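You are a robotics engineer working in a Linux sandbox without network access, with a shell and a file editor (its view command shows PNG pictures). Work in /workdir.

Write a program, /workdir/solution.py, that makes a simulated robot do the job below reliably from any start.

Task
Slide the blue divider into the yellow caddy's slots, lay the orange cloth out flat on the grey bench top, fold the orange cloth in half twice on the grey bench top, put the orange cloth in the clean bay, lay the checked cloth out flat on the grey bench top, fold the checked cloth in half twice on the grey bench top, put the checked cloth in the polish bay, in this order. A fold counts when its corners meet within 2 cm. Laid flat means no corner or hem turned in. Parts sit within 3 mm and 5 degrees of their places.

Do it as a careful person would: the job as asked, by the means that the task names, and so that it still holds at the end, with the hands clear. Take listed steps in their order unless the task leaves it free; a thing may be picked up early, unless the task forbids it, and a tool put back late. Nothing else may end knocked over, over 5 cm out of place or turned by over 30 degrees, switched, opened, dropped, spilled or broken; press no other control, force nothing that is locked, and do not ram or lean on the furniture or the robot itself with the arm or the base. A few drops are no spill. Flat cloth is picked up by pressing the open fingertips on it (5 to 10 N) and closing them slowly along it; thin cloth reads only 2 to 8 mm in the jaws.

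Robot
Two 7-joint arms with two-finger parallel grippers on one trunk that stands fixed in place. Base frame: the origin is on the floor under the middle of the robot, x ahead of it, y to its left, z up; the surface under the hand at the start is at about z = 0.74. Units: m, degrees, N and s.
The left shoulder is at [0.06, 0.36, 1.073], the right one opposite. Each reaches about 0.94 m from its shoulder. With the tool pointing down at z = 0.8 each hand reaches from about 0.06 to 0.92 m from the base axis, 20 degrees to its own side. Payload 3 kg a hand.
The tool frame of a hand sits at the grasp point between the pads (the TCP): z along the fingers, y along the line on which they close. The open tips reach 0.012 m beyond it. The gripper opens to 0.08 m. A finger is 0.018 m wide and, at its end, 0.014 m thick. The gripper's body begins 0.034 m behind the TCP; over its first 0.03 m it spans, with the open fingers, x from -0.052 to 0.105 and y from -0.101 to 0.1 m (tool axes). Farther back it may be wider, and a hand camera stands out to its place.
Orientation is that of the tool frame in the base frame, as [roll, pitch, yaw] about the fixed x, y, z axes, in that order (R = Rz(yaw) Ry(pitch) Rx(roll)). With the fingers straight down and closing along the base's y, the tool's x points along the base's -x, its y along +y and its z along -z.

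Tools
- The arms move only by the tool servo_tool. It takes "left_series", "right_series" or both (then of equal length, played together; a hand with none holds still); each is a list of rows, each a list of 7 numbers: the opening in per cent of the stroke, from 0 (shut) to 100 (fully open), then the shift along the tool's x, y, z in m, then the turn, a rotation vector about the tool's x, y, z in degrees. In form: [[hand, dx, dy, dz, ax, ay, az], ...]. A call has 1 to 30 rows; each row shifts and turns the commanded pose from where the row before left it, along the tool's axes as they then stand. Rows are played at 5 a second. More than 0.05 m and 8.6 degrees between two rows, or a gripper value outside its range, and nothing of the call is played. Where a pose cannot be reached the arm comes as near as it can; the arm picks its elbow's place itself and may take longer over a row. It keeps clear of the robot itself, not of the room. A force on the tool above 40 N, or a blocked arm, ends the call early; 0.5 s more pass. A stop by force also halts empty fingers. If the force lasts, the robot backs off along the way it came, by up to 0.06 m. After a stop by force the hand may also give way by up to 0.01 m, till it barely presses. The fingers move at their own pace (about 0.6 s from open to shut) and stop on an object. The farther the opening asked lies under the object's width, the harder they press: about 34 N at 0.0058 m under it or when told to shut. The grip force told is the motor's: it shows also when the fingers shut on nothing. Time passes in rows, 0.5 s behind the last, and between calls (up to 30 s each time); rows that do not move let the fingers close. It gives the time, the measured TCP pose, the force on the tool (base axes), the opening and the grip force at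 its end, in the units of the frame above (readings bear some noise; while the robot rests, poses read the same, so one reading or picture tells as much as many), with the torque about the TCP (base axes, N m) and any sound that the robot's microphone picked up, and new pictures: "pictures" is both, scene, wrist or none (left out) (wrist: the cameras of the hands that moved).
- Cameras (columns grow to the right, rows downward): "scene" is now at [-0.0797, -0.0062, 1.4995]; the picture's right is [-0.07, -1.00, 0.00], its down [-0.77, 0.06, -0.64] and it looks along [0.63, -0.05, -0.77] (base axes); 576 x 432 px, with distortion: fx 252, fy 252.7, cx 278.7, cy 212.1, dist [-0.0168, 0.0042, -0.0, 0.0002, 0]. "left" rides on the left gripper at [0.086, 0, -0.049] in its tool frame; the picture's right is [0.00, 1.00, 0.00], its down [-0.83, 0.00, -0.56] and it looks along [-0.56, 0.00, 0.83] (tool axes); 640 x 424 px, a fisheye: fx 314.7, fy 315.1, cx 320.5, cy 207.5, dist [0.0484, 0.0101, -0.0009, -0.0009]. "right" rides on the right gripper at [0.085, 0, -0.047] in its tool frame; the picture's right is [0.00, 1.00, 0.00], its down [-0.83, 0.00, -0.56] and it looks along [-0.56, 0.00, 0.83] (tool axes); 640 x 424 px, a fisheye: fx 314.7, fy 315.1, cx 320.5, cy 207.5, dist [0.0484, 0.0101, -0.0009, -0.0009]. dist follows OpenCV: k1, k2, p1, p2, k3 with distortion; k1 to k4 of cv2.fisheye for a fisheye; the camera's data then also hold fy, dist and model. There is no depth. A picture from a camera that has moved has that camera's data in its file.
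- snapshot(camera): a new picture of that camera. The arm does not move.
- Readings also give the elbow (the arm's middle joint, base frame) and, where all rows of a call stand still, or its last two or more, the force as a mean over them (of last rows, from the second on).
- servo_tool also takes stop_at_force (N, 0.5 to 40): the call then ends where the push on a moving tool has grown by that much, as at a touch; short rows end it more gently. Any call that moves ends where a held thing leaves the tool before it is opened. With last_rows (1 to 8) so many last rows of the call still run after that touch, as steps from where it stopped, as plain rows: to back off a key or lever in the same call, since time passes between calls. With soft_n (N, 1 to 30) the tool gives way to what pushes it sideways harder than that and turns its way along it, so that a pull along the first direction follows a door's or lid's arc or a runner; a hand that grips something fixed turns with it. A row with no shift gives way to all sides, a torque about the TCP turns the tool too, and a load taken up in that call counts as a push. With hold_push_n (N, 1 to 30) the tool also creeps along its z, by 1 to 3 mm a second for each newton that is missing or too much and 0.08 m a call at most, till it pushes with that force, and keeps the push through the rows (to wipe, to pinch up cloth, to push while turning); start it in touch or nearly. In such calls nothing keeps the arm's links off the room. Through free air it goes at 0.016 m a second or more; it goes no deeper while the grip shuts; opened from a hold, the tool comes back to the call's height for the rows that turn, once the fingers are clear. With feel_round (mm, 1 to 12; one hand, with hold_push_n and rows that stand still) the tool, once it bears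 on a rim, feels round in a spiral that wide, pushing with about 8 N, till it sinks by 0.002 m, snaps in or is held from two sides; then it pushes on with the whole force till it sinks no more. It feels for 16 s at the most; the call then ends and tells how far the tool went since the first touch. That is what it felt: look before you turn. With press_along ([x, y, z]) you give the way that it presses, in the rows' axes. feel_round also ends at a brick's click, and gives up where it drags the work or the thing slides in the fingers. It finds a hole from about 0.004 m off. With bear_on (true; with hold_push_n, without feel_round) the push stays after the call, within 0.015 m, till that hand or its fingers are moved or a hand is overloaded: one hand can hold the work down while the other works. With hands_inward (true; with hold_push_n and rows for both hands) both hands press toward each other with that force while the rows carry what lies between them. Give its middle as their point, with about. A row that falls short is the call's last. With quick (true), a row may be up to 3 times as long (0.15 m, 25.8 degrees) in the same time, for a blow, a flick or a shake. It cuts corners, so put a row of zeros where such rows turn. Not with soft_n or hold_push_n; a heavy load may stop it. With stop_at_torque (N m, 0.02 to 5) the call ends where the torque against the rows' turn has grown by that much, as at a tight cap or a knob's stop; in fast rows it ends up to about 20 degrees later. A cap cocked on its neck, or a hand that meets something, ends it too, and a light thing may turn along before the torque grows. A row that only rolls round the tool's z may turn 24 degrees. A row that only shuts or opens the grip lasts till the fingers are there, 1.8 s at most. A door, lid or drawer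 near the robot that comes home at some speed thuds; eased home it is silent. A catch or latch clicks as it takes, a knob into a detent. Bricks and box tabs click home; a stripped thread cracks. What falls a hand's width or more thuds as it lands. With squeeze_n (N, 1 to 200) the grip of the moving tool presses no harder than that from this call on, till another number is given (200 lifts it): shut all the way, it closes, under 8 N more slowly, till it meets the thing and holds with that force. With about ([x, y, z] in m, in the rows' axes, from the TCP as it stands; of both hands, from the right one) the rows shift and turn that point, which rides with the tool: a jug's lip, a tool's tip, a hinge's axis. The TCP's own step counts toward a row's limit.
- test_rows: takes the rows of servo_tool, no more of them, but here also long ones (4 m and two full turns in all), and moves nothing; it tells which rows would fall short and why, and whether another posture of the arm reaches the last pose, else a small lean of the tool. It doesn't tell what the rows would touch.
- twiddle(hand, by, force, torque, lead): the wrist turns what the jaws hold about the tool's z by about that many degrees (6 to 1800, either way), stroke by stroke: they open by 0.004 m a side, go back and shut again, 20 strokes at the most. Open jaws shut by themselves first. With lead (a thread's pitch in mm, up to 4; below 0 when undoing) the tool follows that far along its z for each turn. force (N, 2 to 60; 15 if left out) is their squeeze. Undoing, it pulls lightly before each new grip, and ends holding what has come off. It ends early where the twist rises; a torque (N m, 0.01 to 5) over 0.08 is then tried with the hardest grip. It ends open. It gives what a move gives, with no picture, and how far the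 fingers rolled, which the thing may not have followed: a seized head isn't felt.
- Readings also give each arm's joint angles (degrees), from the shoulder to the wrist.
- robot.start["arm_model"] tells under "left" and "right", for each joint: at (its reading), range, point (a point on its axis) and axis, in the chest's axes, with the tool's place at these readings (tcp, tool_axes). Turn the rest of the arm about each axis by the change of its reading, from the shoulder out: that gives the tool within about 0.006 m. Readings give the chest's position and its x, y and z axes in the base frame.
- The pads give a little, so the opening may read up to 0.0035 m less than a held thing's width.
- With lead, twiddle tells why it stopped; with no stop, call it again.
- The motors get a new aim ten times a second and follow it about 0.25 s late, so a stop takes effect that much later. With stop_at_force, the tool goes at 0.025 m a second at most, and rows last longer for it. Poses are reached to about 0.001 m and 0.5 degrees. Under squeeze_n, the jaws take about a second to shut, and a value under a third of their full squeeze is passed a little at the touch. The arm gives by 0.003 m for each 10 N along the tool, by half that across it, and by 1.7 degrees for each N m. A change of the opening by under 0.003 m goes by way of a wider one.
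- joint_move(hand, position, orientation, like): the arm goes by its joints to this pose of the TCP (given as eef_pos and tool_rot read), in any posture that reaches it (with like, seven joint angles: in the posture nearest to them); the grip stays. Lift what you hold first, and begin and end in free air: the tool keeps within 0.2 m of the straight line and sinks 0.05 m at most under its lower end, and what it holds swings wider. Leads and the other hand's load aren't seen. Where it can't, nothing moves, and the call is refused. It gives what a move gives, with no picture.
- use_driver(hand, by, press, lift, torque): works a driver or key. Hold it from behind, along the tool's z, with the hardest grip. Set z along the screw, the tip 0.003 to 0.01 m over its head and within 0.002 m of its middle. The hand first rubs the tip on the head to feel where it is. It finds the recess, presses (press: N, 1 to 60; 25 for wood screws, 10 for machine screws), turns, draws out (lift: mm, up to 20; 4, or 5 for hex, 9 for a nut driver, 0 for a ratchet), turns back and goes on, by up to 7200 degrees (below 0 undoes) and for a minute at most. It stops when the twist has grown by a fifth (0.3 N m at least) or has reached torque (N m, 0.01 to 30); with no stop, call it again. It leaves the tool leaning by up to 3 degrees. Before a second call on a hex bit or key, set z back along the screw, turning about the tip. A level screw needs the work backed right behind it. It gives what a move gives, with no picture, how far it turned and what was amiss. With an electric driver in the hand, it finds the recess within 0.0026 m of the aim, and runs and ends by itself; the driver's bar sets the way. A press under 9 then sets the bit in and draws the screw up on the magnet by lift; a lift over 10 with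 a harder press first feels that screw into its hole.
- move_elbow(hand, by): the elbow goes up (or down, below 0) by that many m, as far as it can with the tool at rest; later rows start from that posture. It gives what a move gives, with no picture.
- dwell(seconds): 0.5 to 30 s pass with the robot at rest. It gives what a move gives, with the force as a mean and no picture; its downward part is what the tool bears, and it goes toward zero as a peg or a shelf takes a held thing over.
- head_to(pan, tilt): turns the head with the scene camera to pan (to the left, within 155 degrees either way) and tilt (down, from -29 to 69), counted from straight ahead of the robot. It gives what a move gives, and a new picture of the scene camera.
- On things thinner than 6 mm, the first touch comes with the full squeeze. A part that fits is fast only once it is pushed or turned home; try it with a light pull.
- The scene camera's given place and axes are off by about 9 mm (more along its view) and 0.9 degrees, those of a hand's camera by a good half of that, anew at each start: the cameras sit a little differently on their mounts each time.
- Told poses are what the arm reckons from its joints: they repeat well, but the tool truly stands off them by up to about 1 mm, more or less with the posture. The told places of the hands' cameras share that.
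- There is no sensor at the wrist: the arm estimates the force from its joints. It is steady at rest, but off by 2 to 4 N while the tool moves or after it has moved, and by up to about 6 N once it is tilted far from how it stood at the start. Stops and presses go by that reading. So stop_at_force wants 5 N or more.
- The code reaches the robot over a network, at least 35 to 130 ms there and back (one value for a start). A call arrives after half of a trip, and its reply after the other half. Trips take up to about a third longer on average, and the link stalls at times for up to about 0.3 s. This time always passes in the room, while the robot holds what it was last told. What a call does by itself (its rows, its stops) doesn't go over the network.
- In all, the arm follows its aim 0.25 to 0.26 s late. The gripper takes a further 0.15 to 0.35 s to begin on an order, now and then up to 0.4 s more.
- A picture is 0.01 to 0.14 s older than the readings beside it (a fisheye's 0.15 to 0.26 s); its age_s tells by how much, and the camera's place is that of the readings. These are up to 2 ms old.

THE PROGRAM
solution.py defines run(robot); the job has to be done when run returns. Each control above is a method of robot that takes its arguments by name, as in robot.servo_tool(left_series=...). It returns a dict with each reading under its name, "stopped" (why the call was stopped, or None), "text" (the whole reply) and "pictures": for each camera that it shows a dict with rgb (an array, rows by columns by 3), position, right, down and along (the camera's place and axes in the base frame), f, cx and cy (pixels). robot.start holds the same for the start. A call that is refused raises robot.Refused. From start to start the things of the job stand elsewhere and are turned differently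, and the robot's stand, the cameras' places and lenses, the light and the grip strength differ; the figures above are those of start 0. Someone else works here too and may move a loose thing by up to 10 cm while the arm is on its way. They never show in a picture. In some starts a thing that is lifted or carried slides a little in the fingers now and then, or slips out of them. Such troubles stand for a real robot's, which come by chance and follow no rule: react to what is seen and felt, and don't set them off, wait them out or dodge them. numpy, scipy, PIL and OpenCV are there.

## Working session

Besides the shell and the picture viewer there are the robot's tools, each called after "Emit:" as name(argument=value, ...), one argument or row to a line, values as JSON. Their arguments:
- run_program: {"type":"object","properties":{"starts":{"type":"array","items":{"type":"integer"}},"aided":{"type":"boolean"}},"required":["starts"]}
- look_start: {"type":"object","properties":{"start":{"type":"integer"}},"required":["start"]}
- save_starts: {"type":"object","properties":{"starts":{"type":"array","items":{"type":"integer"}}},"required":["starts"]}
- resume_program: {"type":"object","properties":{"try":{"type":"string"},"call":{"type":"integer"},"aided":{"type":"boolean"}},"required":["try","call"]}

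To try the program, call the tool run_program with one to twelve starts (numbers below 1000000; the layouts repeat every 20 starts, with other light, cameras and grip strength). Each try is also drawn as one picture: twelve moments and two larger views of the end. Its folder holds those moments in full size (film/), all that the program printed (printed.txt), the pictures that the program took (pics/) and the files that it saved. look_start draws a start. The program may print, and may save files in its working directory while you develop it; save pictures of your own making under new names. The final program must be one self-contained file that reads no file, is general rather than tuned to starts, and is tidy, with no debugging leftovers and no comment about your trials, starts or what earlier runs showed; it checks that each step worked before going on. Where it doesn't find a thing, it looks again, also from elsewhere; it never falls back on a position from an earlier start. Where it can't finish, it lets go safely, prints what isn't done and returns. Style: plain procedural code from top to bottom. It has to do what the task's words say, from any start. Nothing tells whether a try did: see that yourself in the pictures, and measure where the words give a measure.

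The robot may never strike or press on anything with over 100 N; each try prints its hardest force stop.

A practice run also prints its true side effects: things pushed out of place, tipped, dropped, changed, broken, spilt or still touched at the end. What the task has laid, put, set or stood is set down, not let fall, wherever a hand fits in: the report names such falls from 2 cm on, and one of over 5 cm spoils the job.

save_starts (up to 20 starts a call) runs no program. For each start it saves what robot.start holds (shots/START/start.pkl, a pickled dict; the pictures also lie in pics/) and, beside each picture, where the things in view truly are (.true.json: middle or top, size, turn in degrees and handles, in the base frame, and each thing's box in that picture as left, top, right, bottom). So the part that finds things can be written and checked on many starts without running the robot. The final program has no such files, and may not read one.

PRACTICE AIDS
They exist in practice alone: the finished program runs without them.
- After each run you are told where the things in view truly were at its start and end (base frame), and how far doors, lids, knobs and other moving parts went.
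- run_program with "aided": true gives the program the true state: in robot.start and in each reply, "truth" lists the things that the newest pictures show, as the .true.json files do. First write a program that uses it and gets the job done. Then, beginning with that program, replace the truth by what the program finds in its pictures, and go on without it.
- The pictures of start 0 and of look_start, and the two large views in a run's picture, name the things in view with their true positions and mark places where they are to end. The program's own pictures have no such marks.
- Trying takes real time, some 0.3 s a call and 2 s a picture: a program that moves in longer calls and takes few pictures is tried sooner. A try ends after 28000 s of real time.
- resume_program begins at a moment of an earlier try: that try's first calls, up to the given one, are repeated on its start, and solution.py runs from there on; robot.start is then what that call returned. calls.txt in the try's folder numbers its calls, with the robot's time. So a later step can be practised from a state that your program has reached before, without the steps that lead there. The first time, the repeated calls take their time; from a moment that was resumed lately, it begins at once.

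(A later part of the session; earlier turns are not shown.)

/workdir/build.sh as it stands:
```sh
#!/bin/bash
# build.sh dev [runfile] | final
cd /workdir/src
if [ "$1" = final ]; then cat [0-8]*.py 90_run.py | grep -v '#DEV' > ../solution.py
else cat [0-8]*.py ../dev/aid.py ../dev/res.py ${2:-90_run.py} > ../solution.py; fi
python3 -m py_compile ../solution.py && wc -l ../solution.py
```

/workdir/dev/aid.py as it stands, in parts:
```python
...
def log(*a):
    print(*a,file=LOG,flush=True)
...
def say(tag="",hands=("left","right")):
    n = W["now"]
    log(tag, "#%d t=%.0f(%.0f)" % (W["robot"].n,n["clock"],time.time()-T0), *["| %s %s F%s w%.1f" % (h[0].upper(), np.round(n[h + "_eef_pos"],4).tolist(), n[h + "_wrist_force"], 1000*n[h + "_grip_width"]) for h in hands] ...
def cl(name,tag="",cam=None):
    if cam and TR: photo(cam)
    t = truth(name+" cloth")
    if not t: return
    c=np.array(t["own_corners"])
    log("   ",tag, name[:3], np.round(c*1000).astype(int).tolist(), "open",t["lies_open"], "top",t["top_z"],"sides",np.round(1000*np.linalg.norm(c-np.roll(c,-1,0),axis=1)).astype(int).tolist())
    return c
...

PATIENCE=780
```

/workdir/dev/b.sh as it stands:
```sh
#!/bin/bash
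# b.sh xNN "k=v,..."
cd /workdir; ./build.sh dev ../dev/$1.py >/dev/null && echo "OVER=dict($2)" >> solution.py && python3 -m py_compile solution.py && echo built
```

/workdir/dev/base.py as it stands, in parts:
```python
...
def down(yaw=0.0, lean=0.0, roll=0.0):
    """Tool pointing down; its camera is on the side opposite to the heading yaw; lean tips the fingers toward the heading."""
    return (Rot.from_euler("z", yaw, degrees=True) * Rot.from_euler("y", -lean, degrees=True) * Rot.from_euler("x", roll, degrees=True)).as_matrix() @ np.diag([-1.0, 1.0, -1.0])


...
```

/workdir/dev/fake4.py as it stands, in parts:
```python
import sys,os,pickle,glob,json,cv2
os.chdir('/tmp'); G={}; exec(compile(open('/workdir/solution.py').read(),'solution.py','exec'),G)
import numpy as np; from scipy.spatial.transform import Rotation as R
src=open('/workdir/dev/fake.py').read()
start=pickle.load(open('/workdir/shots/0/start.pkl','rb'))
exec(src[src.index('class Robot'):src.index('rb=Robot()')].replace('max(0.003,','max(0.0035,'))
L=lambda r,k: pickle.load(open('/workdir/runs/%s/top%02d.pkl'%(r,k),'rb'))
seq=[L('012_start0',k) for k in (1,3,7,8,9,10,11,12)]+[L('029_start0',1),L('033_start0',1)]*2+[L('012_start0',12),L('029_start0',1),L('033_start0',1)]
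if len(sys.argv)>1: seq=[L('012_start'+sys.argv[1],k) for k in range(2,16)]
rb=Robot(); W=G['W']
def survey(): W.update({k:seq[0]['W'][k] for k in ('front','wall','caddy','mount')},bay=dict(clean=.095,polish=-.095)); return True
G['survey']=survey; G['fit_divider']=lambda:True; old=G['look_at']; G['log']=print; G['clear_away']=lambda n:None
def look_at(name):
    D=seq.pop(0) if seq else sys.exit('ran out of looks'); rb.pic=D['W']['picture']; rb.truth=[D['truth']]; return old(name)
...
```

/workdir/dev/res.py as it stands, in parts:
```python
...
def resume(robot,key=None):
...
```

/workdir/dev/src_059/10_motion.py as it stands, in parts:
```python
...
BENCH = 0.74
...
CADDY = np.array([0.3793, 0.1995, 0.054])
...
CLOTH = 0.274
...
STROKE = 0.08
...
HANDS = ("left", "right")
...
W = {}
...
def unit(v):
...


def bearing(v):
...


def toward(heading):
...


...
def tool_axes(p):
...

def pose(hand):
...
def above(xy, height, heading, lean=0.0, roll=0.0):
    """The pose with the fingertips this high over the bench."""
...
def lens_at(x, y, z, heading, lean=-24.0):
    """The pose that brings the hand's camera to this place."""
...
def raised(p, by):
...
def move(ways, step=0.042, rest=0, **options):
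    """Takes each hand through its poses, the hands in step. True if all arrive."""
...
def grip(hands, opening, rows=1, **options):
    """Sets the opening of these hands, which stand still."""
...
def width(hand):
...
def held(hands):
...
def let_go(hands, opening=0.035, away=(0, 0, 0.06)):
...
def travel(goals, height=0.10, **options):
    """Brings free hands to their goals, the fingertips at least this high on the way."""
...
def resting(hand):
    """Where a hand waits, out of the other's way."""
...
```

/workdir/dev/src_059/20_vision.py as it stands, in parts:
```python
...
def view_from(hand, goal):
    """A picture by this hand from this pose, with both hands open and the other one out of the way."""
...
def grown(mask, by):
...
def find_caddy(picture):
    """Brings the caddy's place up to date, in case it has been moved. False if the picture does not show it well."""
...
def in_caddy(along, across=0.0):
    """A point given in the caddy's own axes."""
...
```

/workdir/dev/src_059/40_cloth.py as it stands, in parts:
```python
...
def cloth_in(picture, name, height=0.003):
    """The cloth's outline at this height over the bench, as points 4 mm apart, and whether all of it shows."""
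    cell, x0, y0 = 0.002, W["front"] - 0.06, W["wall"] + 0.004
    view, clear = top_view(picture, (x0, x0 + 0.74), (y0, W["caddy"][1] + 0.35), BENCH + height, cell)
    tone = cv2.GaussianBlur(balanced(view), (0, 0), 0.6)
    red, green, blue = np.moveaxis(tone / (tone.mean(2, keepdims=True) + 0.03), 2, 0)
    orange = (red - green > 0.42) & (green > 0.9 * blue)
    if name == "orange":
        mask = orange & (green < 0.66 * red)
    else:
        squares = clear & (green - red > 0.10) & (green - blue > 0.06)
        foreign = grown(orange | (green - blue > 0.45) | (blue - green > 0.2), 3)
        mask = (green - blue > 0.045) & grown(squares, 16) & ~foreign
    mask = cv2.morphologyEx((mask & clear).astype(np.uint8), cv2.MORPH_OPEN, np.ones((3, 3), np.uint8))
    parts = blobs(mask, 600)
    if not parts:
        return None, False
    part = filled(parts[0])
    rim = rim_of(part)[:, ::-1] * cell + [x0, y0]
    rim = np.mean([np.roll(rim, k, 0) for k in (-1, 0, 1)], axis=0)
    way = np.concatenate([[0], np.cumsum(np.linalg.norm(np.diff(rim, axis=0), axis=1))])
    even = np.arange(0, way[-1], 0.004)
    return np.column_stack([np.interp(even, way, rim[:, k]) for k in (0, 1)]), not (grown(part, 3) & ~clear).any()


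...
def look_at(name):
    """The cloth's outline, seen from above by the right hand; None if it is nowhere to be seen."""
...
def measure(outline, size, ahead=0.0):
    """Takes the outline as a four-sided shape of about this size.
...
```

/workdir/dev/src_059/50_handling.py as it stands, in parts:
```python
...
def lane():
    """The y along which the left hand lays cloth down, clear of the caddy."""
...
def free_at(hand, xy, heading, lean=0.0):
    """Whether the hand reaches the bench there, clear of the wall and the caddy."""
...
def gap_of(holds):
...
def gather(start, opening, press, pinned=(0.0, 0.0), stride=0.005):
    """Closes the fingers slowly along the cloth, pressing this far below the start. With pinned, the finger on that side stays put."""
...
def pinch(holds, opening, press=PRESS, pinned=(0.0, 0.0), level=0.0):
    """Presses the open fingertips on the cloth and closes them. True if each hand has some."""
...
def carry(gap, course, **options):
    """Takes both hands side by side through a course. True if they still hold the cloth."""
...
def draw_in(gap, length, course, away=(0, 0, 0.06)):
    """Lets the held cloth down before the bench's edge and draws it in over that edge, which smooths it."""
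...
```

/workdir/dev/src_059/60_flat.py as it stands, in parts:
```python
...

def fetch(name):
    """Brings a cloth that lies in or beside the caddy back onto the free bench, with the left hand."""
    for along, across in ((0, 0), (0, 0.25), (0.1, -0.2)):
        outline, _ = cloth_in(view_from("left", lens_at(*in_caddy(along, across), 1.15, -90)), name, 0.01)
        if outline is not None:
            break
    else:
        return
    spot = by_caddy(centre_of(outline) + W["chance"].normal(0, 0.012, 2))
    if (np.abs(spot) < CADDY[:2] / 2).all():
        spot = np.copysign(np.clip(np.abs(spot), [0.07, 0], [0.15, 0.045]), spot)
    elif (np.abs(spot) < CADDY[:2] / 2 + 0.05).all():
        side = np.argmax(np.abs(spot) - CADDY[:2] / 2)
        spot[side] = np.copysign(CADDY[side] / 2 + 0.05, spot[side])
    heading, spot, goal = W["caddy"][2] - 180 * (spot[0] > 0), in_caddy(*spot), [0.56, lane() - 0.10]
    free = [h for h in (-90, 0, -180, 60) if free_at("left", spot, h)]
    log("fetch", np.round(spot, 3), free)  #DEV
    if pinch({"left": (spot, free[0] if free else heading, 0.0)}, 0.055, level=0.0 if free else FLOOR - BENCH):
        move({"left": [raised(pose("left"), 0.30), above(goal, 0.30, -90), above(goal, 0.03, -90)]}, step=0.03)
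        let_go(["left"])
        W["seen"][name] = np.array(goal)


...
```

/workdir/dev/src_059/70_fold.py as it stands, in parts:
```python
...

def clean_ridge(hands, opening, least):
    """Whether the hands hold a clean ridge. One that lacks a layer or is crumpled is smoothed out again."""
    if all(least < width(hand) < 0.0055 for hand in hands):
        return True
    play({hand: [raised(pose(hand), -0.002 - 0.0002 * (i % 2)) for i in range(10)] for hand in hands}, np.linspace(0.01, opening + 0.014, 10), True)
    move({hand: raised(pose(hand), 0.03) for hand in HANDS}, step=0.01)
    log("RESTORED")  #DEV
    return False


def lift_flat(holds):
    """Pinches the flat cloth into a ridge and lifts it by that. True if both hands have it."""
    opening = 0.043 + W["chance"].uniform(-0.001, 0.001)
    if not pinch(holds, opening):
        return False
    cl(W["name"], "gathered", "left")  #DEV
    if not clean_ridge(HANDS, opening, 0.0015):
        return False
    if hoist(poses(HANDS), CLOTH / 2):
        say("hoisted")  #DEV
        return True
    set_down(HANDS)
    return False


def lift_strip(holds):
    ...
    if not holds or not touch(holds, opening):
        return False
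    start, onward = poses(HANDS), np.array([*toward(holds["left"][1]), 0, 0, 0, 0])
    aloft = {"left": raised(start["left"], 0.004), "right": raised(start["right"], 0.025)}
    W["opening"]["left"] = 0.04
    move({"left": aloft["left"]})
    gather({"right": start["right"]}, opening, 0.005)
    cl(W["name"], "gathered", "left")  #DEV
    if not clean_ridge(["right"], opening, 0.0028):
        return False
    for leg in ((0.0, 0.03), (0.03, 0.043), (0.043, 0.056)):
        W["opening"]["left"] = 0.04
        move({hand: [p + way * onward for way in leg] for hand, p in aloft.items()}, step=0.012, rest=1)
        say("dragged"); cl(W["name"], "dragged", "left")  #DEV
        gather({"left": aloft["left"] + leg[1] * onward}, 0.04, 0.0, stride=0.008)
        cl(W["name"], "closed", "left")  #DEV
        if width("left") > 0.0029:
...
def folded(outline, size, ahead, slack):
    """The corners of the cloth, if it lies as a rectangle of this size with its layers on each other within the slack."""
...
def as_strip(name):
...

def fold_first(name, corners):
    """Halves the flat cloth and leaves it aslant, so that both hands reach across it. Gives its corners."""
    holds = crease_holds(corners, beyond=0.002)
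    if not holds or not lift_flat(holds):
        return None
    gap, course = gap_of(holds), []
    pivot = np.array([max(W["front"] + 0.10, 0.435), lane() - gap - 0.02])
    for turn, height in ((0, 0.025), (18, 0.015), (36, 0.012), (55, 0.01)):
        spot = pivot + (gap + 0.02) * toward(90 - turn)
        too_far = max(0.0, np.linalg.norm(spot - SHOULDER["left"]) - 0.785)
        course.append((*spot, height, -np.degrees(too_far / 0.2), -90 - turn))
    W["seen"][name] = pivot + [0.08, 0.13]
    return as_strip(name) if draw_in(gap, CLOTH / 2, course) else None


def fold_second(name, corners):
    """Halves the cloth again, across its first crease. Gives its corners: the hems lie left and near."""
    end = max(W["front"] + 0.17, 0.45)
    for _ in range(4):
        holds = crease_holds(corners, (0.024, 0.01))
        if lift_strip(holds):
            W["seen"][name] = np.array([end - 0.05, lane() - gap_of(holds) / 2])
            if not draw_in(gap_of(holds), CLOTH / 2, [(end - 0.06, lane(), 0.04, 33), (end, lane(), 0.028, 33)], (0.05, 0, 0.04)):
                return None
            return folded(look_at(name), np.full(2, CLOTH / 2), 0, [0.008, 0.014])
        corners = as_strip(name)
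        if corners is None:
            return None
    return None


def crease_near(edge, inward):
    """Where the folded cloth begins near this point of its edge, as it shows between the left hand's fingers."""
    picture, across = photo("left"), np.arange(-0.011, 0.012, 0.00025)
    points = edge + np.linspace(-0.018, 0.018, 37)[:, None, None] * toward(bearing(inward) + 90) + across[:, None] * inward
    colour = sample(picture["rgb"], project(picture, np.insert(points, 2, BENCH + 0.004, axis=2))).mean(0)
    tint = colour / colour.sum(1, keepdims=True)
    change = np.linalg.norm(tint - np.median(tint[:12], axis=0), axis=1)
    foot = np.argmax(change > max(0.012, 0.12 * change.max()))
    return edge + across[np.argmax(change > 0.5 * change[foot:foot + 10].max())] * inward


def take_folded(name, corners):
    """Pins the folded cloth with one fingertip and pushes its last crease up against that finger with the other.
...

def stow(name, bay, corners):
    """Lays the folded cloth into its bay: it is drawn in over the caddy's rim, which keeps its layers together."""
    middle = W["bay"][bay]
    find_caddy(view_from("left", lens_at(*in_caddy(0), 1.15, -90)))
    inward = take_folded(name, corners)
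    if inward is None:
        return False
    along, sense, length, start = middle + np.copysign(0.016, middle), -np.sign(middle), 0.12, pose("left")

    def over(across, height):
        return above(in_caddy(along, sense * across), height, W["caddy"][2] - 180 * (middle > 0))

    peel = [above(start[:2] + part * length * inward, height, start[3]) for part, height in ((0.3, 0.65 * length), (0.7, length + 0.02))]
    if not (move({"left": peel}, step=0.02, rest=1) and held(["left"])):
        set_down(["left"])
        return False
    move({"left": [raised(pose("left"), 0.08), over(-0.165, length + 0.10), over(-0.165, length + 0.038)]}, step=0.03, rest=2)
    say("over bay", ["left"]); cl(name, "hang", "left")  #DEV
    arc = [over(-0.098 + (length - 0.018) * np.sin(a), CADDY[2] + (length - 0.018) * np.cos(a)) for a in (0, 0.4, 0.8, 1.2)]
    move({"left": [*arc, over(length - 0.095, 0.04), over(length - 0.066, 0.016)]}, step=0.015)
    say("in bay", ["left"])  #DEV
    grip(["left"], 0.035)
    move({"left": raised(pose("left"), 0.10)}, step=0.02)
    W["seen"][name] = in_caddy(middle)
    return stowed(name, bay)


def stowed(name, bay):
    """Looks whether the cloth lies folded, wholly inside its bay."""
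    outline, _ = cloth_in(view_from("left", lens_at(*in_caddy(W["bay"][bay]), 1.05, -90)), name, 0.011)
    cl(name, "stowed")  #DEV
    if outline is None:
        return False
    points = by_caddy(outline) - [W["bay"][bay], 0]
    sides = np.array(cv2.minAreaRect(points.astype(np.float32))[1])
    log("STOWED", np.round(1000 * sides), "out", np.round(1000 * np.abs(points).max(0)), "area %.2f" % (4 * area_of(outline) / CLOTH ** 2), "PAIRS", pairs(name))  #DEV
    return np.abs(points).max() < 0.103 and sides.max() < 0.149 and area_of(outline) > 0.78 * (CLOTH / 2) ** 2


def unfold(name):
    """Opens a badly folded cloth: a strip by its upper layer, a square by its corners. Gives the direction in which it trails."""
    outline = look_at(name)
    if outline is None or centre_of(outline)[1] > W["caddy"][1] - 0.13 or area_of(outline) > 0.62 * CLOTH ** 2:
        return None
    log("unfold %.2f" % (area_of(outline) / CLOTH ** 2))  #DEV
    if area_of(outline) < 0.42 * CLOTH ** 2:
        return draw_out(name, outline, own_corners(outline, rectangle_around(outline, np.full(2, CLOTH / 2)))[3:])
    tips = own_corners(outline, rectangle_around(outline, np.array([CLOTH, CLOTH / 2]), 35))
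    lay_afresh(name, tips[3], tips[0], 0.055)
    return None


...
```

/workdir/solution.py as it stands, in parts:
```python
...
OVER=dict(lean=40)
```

```bash
cd /workdir; python3 - <<'P'
s=open('src/70_fold.py').read()
a=s.index("def crease_near"); b=s.index("def stowed")
s=s[:a]+'''def take_folded(corners):
    """Takes the folded cloth by its last crease, with the left hand. True if that has all layers.

    Pressing on that crease would ruck the upper layer. So the right hand stands up the corner in which
    all layers are joined, and the left hand closes round the raised crease.
    """
    inward = unit(corners[3] - corners[1])
    heading, spot = bearing(inward) - 90, corners[1] + 0.011 * inward
    clasp = np.array([*(spot + 0.107 * inward + 0.058 * toward(heading)), BENCH + 0.057, heading - 180, 40, 0])
    if not (free_at("right", spot, heading) and free_at("left", clasp[:2], *clasp[3:5])):
        log("NOT FREE", spot, clasp)  #DEV
        return False
    if not pinch({"right": (spot, heading, 0.0, 1.5)}, 0.044, 0.003, inward):
        return False
    peel = [above(spot + way * inward, height, heading, lean) for way, height, lean in ((0.022, 0.004, 0), (0.047, 0.06, 3), (0.107, 0.10, 6))]
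    if move({"right": peel[1:]}, step=0.02, rest=1) and held(["right"]):
        for deeper in (0.0, 0.009):
            before, round_it = (clasp + [*(by * tool_axes(clasp)[:, 2]), 0, 0, 0] for by in (-0.06, deeper))
            W["opening"]["left"] = 0.06
            if travel({"left": before}, height=0.08) and move({"left": round_it}, step=0.015, rest=1):
                gather({"left": round_it}, 0.06, 0.0, stride=0.01)
                cl(W["name"], "edge", "left")  #DEV
                if 0.003 < width("left") < 0.008:
                    let_go(["right"], away=(*(-0.02 * toward(heading)), 0.07))
                    return travel({"right": resting("right")})
                grip(["left"], 0.06)
        travel({"left": resting("left")})
        move({"right": peel[1::-1]}, step=0.02)
    let_go(["right"])
    return False


def lay_in_bay(middle):
    """Draws the cloth that the left hand holds in over the caddy's rim, which keeps its layers together, and lets go."""
    along, sense, length, lean, start = middle + np.copysign(0.017, middle), -np.sign(middle), 0.113, -5, pose("left")

    def over(across, height):
        return above(in_caddy(along, sense * across), height, W["caddy"][2] - 180 * (middle > 0), lean)

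    lift, radius = [above(start[:2], length + spare, start[3], lean) for spare in (0.03, 0.10)], length - 0.035
    if move({"left": [*lift, over(-0.165, length + 0.10), over(-0.165, CADDY[2] + radius)]}, step=0.03, rest=2) and held(["left"]):
        say("over bay", ["left"]); cl(W["name"], "hang", "left")  #DEV
        arc = [over(-0.098 + radius * np.sin(a), CADDY[2] + radius * np.cos(a)) for a in (0, 0.4, 0.8, 1.2)]
        move({"left": [*arc, over(length - 0.10, 0.045), over(length - 0.072, 0.016)]}, step=0.015)
        say("in bay", ["left"])  #DEV
        let_go(["left"], away=(0, 0, 0.10))
        return True
    bring_out()
    return False


'''+s[b:]
s=s.replace('''def unfold(name):''','''def stow(name, bay, corners):
    """Puts the folded cloth into its bay. True if it lies well there."""
    find_caddy(view_from("left", lens_at(*in_caddy(0), 1.15, -90)))
    for _ in range(3):
        if take_folded(corners):
            return lay_in_bay(W["bay"][bay]) and stowed(name, bay)
        corners = as_square(name)
        if corners is None:
            break
    return False


def unfold(name):''')
s=s.replace('''def fold_first(''','''def as_square(name):
    return folded(look_at(name), np.full(2, CLOTH / 2), 0, [0.007, 0.014])


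def fold_first(''')
s=s.replace('''    end = max(W["front"] + 0.17, 0.45)
''','')
s=s.replace('''            W["seen"][name] = np.array([end - 0.05, lane() - gap_of(holds) / 2])
            if not draw_in(gap_of(holds), CLOTH / 2, [(end - 0.06, lane(), 0.04, 33), (end, lane(), 0.028, 33)], (0.05, 0, 0.04)):
                return None
            return folded(look_at(name), np.full(2, CLOTH / 2), 0, [0.008, 0.014])
''','''            W["seen"][name] = np.array([0.49, lane() - gap_of(holds) / 2])
            laid = draw_in(gap_of(holds), CLOTH / 2, [(0.46, lane(), 0.04, 33), (0.53, lane(), 0.028, 33)], (0.05, 0, 0.04))
            return as_square(name) if laid else None
''')
s=s.replace("def clean_ridge(hands, opening, least):","def clean_ridge(hands, opening, least, most):").replace("least < width(hand) < 0.0055","least < width(hand) < most")
s=s.replace("clean_ridge(HANDS, opening, 0.0015)","clean_ridge(HANDS, opening, 0.0015, 0.0055)").replace('clean_ridge(["right"], opening, 0.0028)','clean_ridge(["right"], opening, 0.0028, 0.0072)')
s=s.replace('''    outline, _ = cloth_in(view_from("left", lens_at(*in_caddy(W["bay"][bay]), 1.05, -90)), name, 0.011)''','''    W["seen"][name] = in_caddy(W["bay"][bay])
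    outline, _ = cloth_in(view_from("left", lens_at(*W["seen"][name], 1.05, -90)), name, 0.011)''')
s=s.replace("sides.max() < 0.149","sides.max() < 0.152")
open('src/70_fold.py','w').write(s)
s=open('src/60_flat.py').read()
s=s.replace('''def fetch(name):''','''def bring_out():
    """Carries what the left hand holds to the free bench and sets it down. Gives the place."""
    goal = np.array([0.56, lane() - 0.10])
    move({"left": [above(pose("left")[:2], 0.30, pose("left")[3]), above(goal, 0.30, -90), above(goal, 0.03, -90)]}, step=0.03)
    let_go(["left"])
    return goal


def fetch(name):''')
s=s.replace('''    heading, spot, goal = W["caddy"][2] - 180 * (spot[0] > 0), in_caddy(*spot), [0.56, lane() - 0.10]''','''    heading, spot = W["caddy"][2] - 180 * (spot[0] > 0), in_caddy(*spot)''')
s=s.replace('''        move({"left": [raised(pose("left"), 0.30), above(goal, 0.30, -90), above(goal, 0.03, -90)]}, step=0.03)
        let_go(["left"])
        W["seen"][name] = np.array(goal)
''','''        W["seen"][name] = bring_out()
''')
open('src/60_flat.py','w').write(s)
s=open('src/40_cloth.py').read()
s=s.replace('''    orange = (red - green > 0.42) & (green > 0.9 * blue)
    if name == "orange":
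        mask = orange & (green < 0.66 * red)''','''    if name == "orange":
        mask = (red - green > 0.42) & (green > 0.9 * blue) & (green < 0.66 * red)''')
s=s.replace("foreign = grown(orange | (green - blue > 0.45) | (blue - green > 0.2), 3)","foreign = grown((red - blue > 0.27) | (green - blue > 0.45) | (blue - green > 0.2), 2)")
open('src/40_cloth.py','w').write(s)
P
./build.sh final; python3 dev/lint.py; python3 dev/t_ap.py 999; python3 dev/t_line.py 045 | cut -c1-420
```

```text
1337 ../solution.py
unused ['run']
dups []
112  ##DIVIDER 53##[4.8] 3:.28P^~ 4:.28P[2.6/2] 5:.92[2/2]H2 6:.76S 7:.97[2/2]H0 8:.70S 9:.99 <F1[2/2] 10:ok6> <F2~ 11:ok6>~ 12:ok6>[3.5]d[4.4] 13:ok12>[4.0] STOWED23 ##ORANGE 387## 14:.17D[4.4] 15:.29P[9/2] 16:.47P^[3.7/2] 17:.56P[2/2.6] 18:.93**[2/2]H2 19:.82S 20:.97[2.6/7]H0 21:.78S 22:.99 <F1[2/2] 23:ok5> <F2~ 24:ok5>~ 25:ok5>~ 26:ok5>[3.7]d[4.8] 27:ok16>[8] 28:ok16>[4.4] STOWED22 t=790 

113  ##DIVIDER 57##[8] 3:.28P[2/3.8] 4:.40P^[2.7/2.7] 5:.94[2.7/2]H0 6:.77S 7:.79[7/3.4]H2 8:.56S 9:.98[3.4/2]H0 10:.72S 11:.99 <F1[2.7/2] 12:ok6> <F2[3.8]d[3.4] 13:BAD30> U.26D[4.6]^~! 15:.20D[5.3] 16:.30P[10/2.7] 17:.38P[3.0/3.8] 18:.34Pf[3.4/3.4] 19:.32P[2/4.9] 20:.36Pf~ 21:.36D*[3.0] 22:.29P****[4.9/3.4] 23:.78^[2/2.7]H2 24:.73S 25:.97 <F1[2/2.7] 26:ok8> <F2[3.4]d[4.9] 27:ok20>[4.2] STOWED24 ##ORANGE 782## t=782 

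114  ##DIVIDER 52##[4.3] 3:.29P~ 4:.29P~ 5:.29Pf~ 6:.29P[10/2] 7:.78[2/8]H2 8:.73S 9:.96[2/2]H0 10:.73S*~ 11:.78S 12:1.00 <F1[2.7/2.9] 13:ok3> <F2[3.2]d[4.0]~! 14:BAD149> U.28D[3.3] 16:.19Pf[8/11] 17:.24Pf[2/4.0] 18:.48P[2/8] 19:.61P[2/9] 20:.67P^[2/9] 21:.64Pf^[3.4/2] 22:.82[2.9/3.2]H2 23:.73S 24:.98 <F1[3.4/2.7] 25:ok16> <F2[3.3]d[3.7] 26:ok24>[3.2] STOWED20 ##ORANGE 729## 27:.24D[4.0] 28:.29P[2/2.9] t=783 

115  ##DIVIDER 54##[6] 3:.28P~ 4:.28P[3.6/2] 5:.69P[2/3.6]~~~~~~ t=222 

116  ##DIVIDER 145##[3.8] 3:.28P[2/4.6] 4:.75T3 5:.77[9/2.7]H2 6:.68S 7:.97[2/2]H0 8:.69S 9:.98 <F1[2/2] 10:ok6> <F2[7]R 11:ok6>[7]R 12:BAD6> U.48***[2/2] 14:.80S 15:.97[2/2]H0 16:.69S 17:.98 <F1[2/2] 18:ok9> <F2[5.4]d[4.6] 19:ok11>[6] STOWED17 ##ORANGE 629## 20:.17D[6] 21:.21Pf[3.8/2.7] 22:.33Pf[2/8] 23:.71Pf[2/2.7] 24:.85[7/8]H2 t=795 

117  ##DIVIDER 55##[5.0] 3:.28P[2/2] 4:.89[2/2]H2 5:.75S 6:.96[2/2]H0 7:.77S 8:.81^[2/3.1]H2 9:.73S~ 10:.99 <F1[2/2] 11:ok4> <F2[3.1]d[4.5] 12:ok13>[3.6] STOWED17 ##ORANGE 386## 13:.22D[7] 14:.29P[4.2/2] 15:.82^[2/2]H2 16:.80S 17:.97 <F1[2/2] 18:ok3> <F2[3.4]d[3.9] 19:ok26>[7] STOWED10 FETCH[0] FETCH[0] FETCH[0] FETCH[1] FETCH[0] FETCH[0] t=805 

118  ##DIVIDER 54##[8] 3:.28P[2/3.7] 4:.81[6/2]H2 5:.75S 6:.96[2/4.6]H0 7:.71S 8:.98 <F1[2/2] 9:ok6> <F2[6]R 10:ok7>[6]R 11:ok7>[7]R 12:ok7>[6]R 13:ok7> U.48*[5.0/9] 15:.40D*[2] 16:.27Pf[5.0/3.7] 17:.51Pf[3.6/2] 18:.83[5.4/2]H2 19:.76S 20:.97 <F1[2/2] 21:ok4> <F2[3.7]d[4.3] 22:ok16>[8] 23:ok15>[3.4] STOWED36 FETCH[2] 26:.17P[3.7/6] 27:.52Pf[2/2.7] 28:.82[5.3/8]H0 t=796 

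119  ##DIVIDER 56##[4.2] 3:.29P[2/2] 4:.80T3 5:.83^[0/2]H2 6:.84[2/2]H0 7:.78S 8:.78[3.0/3.0]H2 9:.53S 10:.98[2/2]H0 11:.74S 12:1.00 <F1[2/2] 13:ok3> <F2[3.4]d[4.2] 14:ok13>[4.4] STOWED10 ##ORANGE 408## 15:.20D[2.7] 16:.26P[2.8/2] 17:.48P[2/2] 18:.55P^[3.1/2] 19:.54P[2/2] 20:.95[2/10]H0 21:.75S 22:.98 <F1[2/2] 23:ok14> <F2[3.3]d[4.2] 24:ok16>[3.8] STOWED21 ##CHECKED 724## t=724 

120  ##DIVIDER 77##[4.6] 3:.29P[2/3.0]~!~ 4:.23P[2.9/5.0] 5:.33Pf[3.0/10] 6:.45Pf[12/3.0] 7:.53P^[2.6/3.2] 8:.64P[10/3.2] 9:.81T1 10:.81[3.0/3.0]H2 11:.58S*~ 12:.60S*~ 13:.74S 14:.98[2/2]H0 15:.77S 16:.80^[3.0/3.0]H2 17:.67S 18:.96T1 19:.95^[11/2]H0 20:.72S 21:.97Pf**^[2/0] 22:.92T1 23:.91T3 24:.92T1 25:.93[2.6/2]H0 26:.67S*~ 27:.80S t=792 

121  ##DIVIDER 56##[4.8] 3:.29P^[2/2] 4:.91T3 5:.92[2/2]H0 6:.81S 7:.83^[2/2.9]H2 8:.74S 9:.96^[2/2]H0 10:.69S 11:.99 <F1[2/2] 12:ok4> <F2[3.4]d[4.1] 13:ok13>[7] STOWED16 ##ORANGE 401## 14:.22D[4.6] 15:.27P[3.6/2] 16:.44Pf[2/2] 17:.76[2/9]H2 18:.79S 19:.96^[2/2]H0 20:.74S 21:.98^[2/2]H0 22:.74S 23:.97 <F1[2/2] 24:ok9> <F2[3.1]d[3.8] 25:ok17>[11] 26:ok17>[3.1] STOWED27 FETCH[0] FETCH[2] t=798 

122  ##DIVIDER 55##[4.7] 3:.28P^[2/2] 4:.59P[2/2] 5:.95[2/0]H0 6:.88^[2/2]H2 7:.75S 8:.96[2/0]H0 9:.89*[2/2]H2 10:.72S 11:.96Pf**[2/2] 12:.89[2/2]H2 13:.75S 14:.98 <F1[2/2] 15:ok3> <F2[3.2]d[4.0] 16:ok10>[3.2] STOWED25 ##ORANGE 486## 17:.19D[3.6] 18:.26P[2/2] 19:.69Pf^[2/2] 20:.72D[2]^~! 21:.19Pf^[3.2/4.0]~~ 22:.23D[3.2] 23:.33P^[9/2.9] 24:.48Pf^[3.2/2] 25:.46P[4.3/2.9] 26:.89[2/2]H2 t=807 

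123  ##DIVIDER 56##[4.4] 3:.28P[2/8] 4:.78[10/2]H2 5:.78S 6:.98[2/2]H0 7:.70S 8:.99 <F1^[2/2] 9:ok4> <F2[3.2]d[4.0] 10:ok14>[3.6] STOWED13 ##ORANGE 322## 11:.21D[7] 12:.19P[3.4/2] 13:.43P[2.8/2] 14:.54P^[2/2] 15:.77T3 16:.76[2/2]H2 17:.78S 18:.98 <F1[2/2] 19:ok6> <F2[11]R 20:BAD5> U.48**[3.6/10] 22:.35D[3.6] 23:.39Pf[3.8/2] 24:.53Pf[1/2]! 25:.48Pf[7/2] 26:.87[2/2.8]H2 t=786 
```

View /workdir/view/m.png

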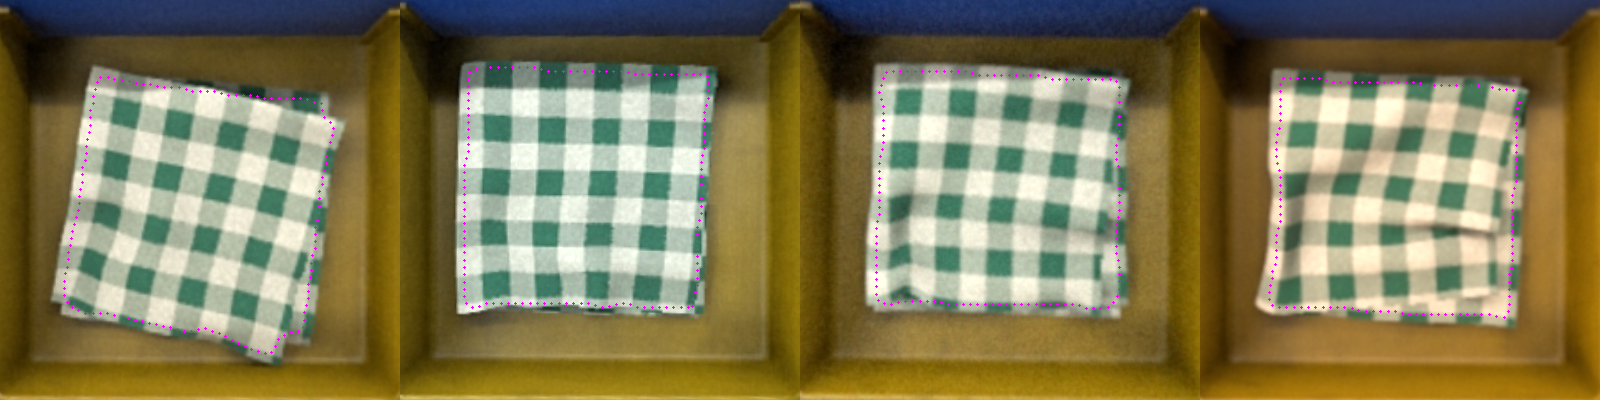

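```bash
cd /workdir; sed -i 's/(blue - green > 0.2), 2)/(blue - green > 0.2), 1)/' src/40_cloth.py; cat > dev/x33.py <<'E'
def run(robot):
    name=resume(robot,OVER.get("res",241.4)); W["opening"].update(left=STROKE,right=STROKE); W["seen"][name]=np.array(OVER.get("seen",[0.46,-0.055]))
    corners=measure(look_at(name),np.full(2,CLOTH/2))[0]
    if OVER.get("refold"): corners=fold_second(name,as_strip(name))
    log(stow(name,OVER["bay"],corners))
E
dev/b.sh x33 "bay='polish',refold=1,seen=[0.52,-0.14]"; grep -n "FOLD_SECOND" -B3 runs/051_start111/log.txt | cut -c1-200; head -c 600 runs/051_start111/calls.txt
```

```text
built
1 2.5 s servo_tool
2 2.6 s snapshot
3 2.7 s snapshot
4 6.1 s servo_tool
5 6.3 s snapshot
6 6.4 s snapshot
7 9.2 s servo_tool
8 9.3 s snapshot
9 9.4 s snapshot
10 10.2 s servo_tool
11 11.3 s joint_move
12 14.7 s servo_tool
13 14.8 s snapshot
14 23.1 s servo_tool
15 23.2 s snapshot
16 26.4 s servo_tool
17 26.5 s snapshot
18 27.9 s servo_tool
19 30.0 s servo_tool
20 31.4 s servo_tool
21 31.5 s snapshot
22 33.6 s servo_tool
23 33.7 s snapshot
24 36.7 s servo_tool
25 36.8 s snapshot
26 36.9 s snapshot
27 38.4 s servo_tool
28 38.5 s snapshot
29 39.6 s servo_tool
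30 39.7 s snapshot
31 40.8 s servo_to
```

Emit:
resume_program(
  try="044_start111",
  call=128,
  aided=true,
)

```text
start 111: the program crashed; ended at 290 s after 17 calls; force stops 0; side effects: wiper orange on the floor; picture: runs/060_start111/film.png
truly, at the start (base frame, m): blue divider middle [0.551, 0.437, 0.78], turned -94.0 degrees; orange cloth middle [0.512, -0.271, 0.758], its own corners [[0.489, -0.289, 0.741], [0.45, -0.206, 0.741], [0.538, -0.183, 0.741], [0.585, -0.351, 0.741]], 30% lying open; grey bench top top [0.745, 0.295, 0.74], turned 90.0 degrees; clean bay top [0.67, 0.25, 0.744], turned -180.0 degrees; checked cloth middle [0.738, -0.255, 0.757], its own corners [[0.794, -0.303, 0.744], [0.783, -0.192, 0.743], [0.73, -0.143, 0.744], [0.703, -0.316, 0.745]], 27% lying open; polish bay top [0.48, 0.25, 0.744], turned -180.0 degrees; yellow wiper caddy middle [0.575, 0.25, 0.767], turned -180.0 degrees; divider rest middle [0.551, 0.437, 0.751], turned -94.0 degrees
truly, at the end (base frame, m): blue divider middle [0.574, 0.249, 0.778], turned -180.0 degrees; orange cloth middle [0.308, -0.045, 0.007], its own corners [[0.228, -0.019, 0.059], [0.245, -0.055, 0.001], [0.236, -0.062, 0.001], [0.239, -0.052, 0.001]], 28% lying open; grey bench top top [0.745, 0.295, 0.74], turned 90.0 degrees; clean bay top [0.67, 0.25, 0.744], turned -180.0 degrees; checked cloth middle [0.77, -0.423, 0.758], its own corners [[0.725, -0.461, 0.742], [0.77, -0.379, 0.749], [0.819, -0.42, 0.741], [0.715, -0.387, 0.741]], 19% lying open; polish bay top [0.48, 0.25, 0.744], turned -180.0 degrees; yellow wiper caddy middle [0.575, 0.25, 0.767], turned -180.0 degrees; divider rest middle [0.551, 0.437, 0.751], turned -94.0 degrees
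Traceback (most recent call last):
  File "solution.py", line 1450, in run
    corners=measure(look_at(name),np.full(2,CLOTH/2))[0]
            ~~~~~~~^^^^^^^^^^^^^^^^^^^^^^^^^^^^^^^^^^
  File "solution.py", line 762, in measure
    corners = trued(outline, rectangle_around(outline, size, ahead))
                             ~~~~~~~~~~~~~~~~^^^^^^^^^^^^^^^^^^^^^^
  File "solution.py", line 722, in rectangle_around
    points = outline @ axes
             ~~~~~~~~^~~~~~
ValueError: matmul: Input operand 0 does not have enough dimensions (has 0, gufunc core with signature (n?,k),(k,m?)->(n?,m?) requires 1)
```

```bash
cd /workdir; cut -c1-200 runs/060_start111/log.txt; cat dev/x28.py
```

```text
RESUMED 35:111:9
   straighten left [-10.1, 23.1, 54.9, 140.1, 20.9, 42.8, -67.1]
   REFUSED
   straighten right [14.3, 5.5, 20.4, 150.2, 36.0, 51.7, -88.9]
   straighten right [10.4, 6.0, 29.1, 102.1, -21.1, 89.0, -46.5]
   SHORT [[0.0, 0.001, 0.0, 0.2, 0.2, 0.0], [0.0, 0.047, 0.001, 0.1, 0.4, 0.1]] head pan, tilt: [-1.6, 47.6]
   SHORT [[0.0, 0.0, 0.0, 0.0, 0.1, 0.0], [0.005, 0.029, 0.014, 1.1, 1.9, 0.3]] head pan, tilt: [-1.6, 47.6]
look01 #16 t=290(95) elb 0.37 [40, 52, -3, 32, -16, 109, -55]
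    seen ora [[228, -19, 59], [245, -55, 1], [236, -62, 1], [239, -52, 1]] open 0.28 top 0.059 sides [70, 11, 10, 68]
def run(robot):
    name=resume(robot,241.4); W["opening"].update(left=0.0,right=0.0)
    gap=pose("left")[1]-pose("right")[1]; end=max(W["front"]+0.17,0.45); t,h=OVER.get("tilt",33),OVER.get("h",0.028)
    carry(gap,[(end-0.06,lane(),h+0.012,t),(end,lane(),h,t)],step=0.025); say("laid"); cl(name,"held","left")
    let_go(HANDS,0.03,(0.05,0,0.04) if t else (0,0,0.06)); W["seen"][name]=np.array([end-0.05,lane()-0.05])
    corners=folded(look_at(name),np.full(2,CLOTH/2),0,[0.008,0.014])
    if OVER.get("stow"): stow(name,"clean",corners)
```

```bash
cd /workdir; cat > dev/x33.py <<'E'
def run(robot):
    name=resume(robot,241.4); W["opening"].update(left=0.0,right=0.0)
    gap=pose("left")[1]-pose("right")[1]
    carry(gap,[(0.46,lane(),0.04,33),(0.53,lane(),0.028,33)],step=0.025); say("laid")
    let_go(HANDS,0.03,(0.05,0,0.04)); W["seen"][name]=np.array([0.49,lane()-0.05])
    log(stow(name,OVER["bay"],as_square(name)))
E
dev/b.sh x33 "bay='polish'"
```

```text
built
```

Emit:
resume_program(
  try="044_start111",
  call=128,
  aided=true,
)

```text
start 111: the program ran to its end; ended at 321 s after 26 calls; force stops 0; side effects: none; picture: runs/061_start111/film.png
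truly, at the start (base frame, m): blue divider middle [0.551, 0.437, 0.78], turned -94.0 degrees; orange cloth middle [0.512, -0.271, 0.758], its own corners [[0.489, -0.289, 0.741], [0.45, -0.206, 0.741], [0.538, -0.183, 0.741], [0.585, -0.351, 0.741]], 30% lying open; grey bench top top [0.745, 0.295, 0.74], turned 90.0 degrees; clean bay top [0.67, 0.25, 0.744], turned -180.0 degrees; checked cloth middle [0.738, -0.255, 0.757], its own corners [[0.794, -0.303, 0.744], [0.783, -0.192, 0.743], [0.73, -0.143, 0.744], [0.703, -0.316, 0.745]], 27% lying open; polish bay top [0.48, 0.25, 0.744], turned -180.0 degrees; yellow wiper caddy middle [0.575, 0.25, 0.767], turned -180.0 degrees; divider rest middle [0.551, 0.437, 0.751], turned -94.0 degrees
truly, at the end (base frame, m): blue divider middle [0.574, 0.249, 0.778], turned -180.0 degrees; orange cloth middle [0.477, 0.256, 0.748], its own corners [[0.412, 0.196, 0.751], [0.402, 0.203, 0.745], [0.406, 0.197, 0.749], [0.412, 0.193, 0.749]], 27% lying open; grey bench top top [0.745, 0.295, 0.74], turned 90.0 degrees; clean bay top [0.67, 0.25, 0.744], turned -180.0 degrees; checked cloth middle [0.77, -0.423, 0.758], its own corners [[0.725, -0.461, 0.742], [0.77, -0.379, 0.749], [0.819, -0.42, 0.741], [0.715, -0.387, 0.741]], 19% lying open; polish bay top [0.48, 0.25, 0.744], turned -180.0 degrees; yellow wiper caddy middle [0.575, 0.25, 0.767], turned -180.0 degrees; divider rest middle [0.551, 0.437, 0.751], turned -94.0 degrees
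```

```bash
cd /workdir; cut -c1-200 runs/061_start111/log.txt
```

```text
RESUMED 35:111:9
laid #1 t=267(35) | L [0.5311, -0.006, 0.7808] F[-0.1, -1.1, 1.2] w3.7 | R [0.5301, -0.1034, 0.7815] F[-1.3, 0.8, 0.7] w3.3 elb 0.25 [12, 39, 10, 107, 20, 62, -87]
look01 #5 t=272(50) elb 0.27 [35, 12, 12, 93, -18, 93, -40]
    seen ora [[423, 28, 747], [426, 28, 741], [419, 27, 744], [417, 25, 745]] open 0.26 top 0.757 sides [7, 8, 3, 7]
FOLDED True blunt 5 stray 3 quad [131. 135. 139. 143.] PAIRS [ 3.  5.  7.  7.  8. 10.]
touch #9 t=281(63) | R [0.5349, -0.1055, 0.7547] F[-1.5, -2.0, 4.4] w43.8 elb 0.29 [30, 33, -1, 127, 6, 21, -19]
pinch #10 t=285(79) | R [0.5231, -0.0903, 0.7549] F[0.6, -4.2, 9.4] w4.0 elb 0.30 [32, 33, -1, 128, 6, 20, -17]
pinch #14 t=296(126) | L [0.5078, 0.0125, 0.797] F[0.3, -0.8, 1.4] w3.7 elb 0.29 [42, 16, -2, 137, 2, 21, -3]
    edge ora [[417, 31, 747], [424, 31, 741], [416, 29, 744], [414, 28, 745]] open 0.12 top 0.852 sides [9, 9, 2, 5]
over bay #20 t=308(189) | L [0.462, 0.0861, 0.8847] F[-0.9, 0.9, 0.7] w3.7 elb 0.20 [20, 8, -15, 127, 3, 45, -76]
    hang ora [[423, 65, 768], [411, 84, 767], [415, 82, 761], [419, 78, 759]] open 0.07 top 0.901 sides [22, 7, 6, 16]
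in bay #22 t=313(216) | L [0.4627, 0.2917, 0.7703] F[-1.2, -2.5, 2.8] w4.2 elb 0.20 [20, 8, -15, 127, 3, 45, -76]
    stowed ora [[412, 196, 751], [402, 203, 745], [406, 197, 749], [412, 193, 749]] open 0.27 top 0.757 sides [14, 8, 7, 4]
STOWED [144. 144.] out [75. 84.] area 1.03 PAIRS [ 4.  6.  7.  8. 14. 15.]
True
```

```bash
cd /workdir; sed -i 's/^PATIENCE=780/PATIENCE=900/' dev/aid.py; ./build.sh dev; python3 dev/fake4.py 2>&1 | tail -3; cp -r src dev/src_062
```

```text
1475 ../solution.py
    stowed ora [[335, 14, 746], [340, 12, 741], [336, 9, 743], [331, 13, 745]] open 0.26 top 0.755 sides [7, 5, 7, 4]
STOWED [133. 133.] out [239. 368.] area 0.90 PAIRS [ 4.  5.  6.  7.  7. 10.]
ran out of looks
```

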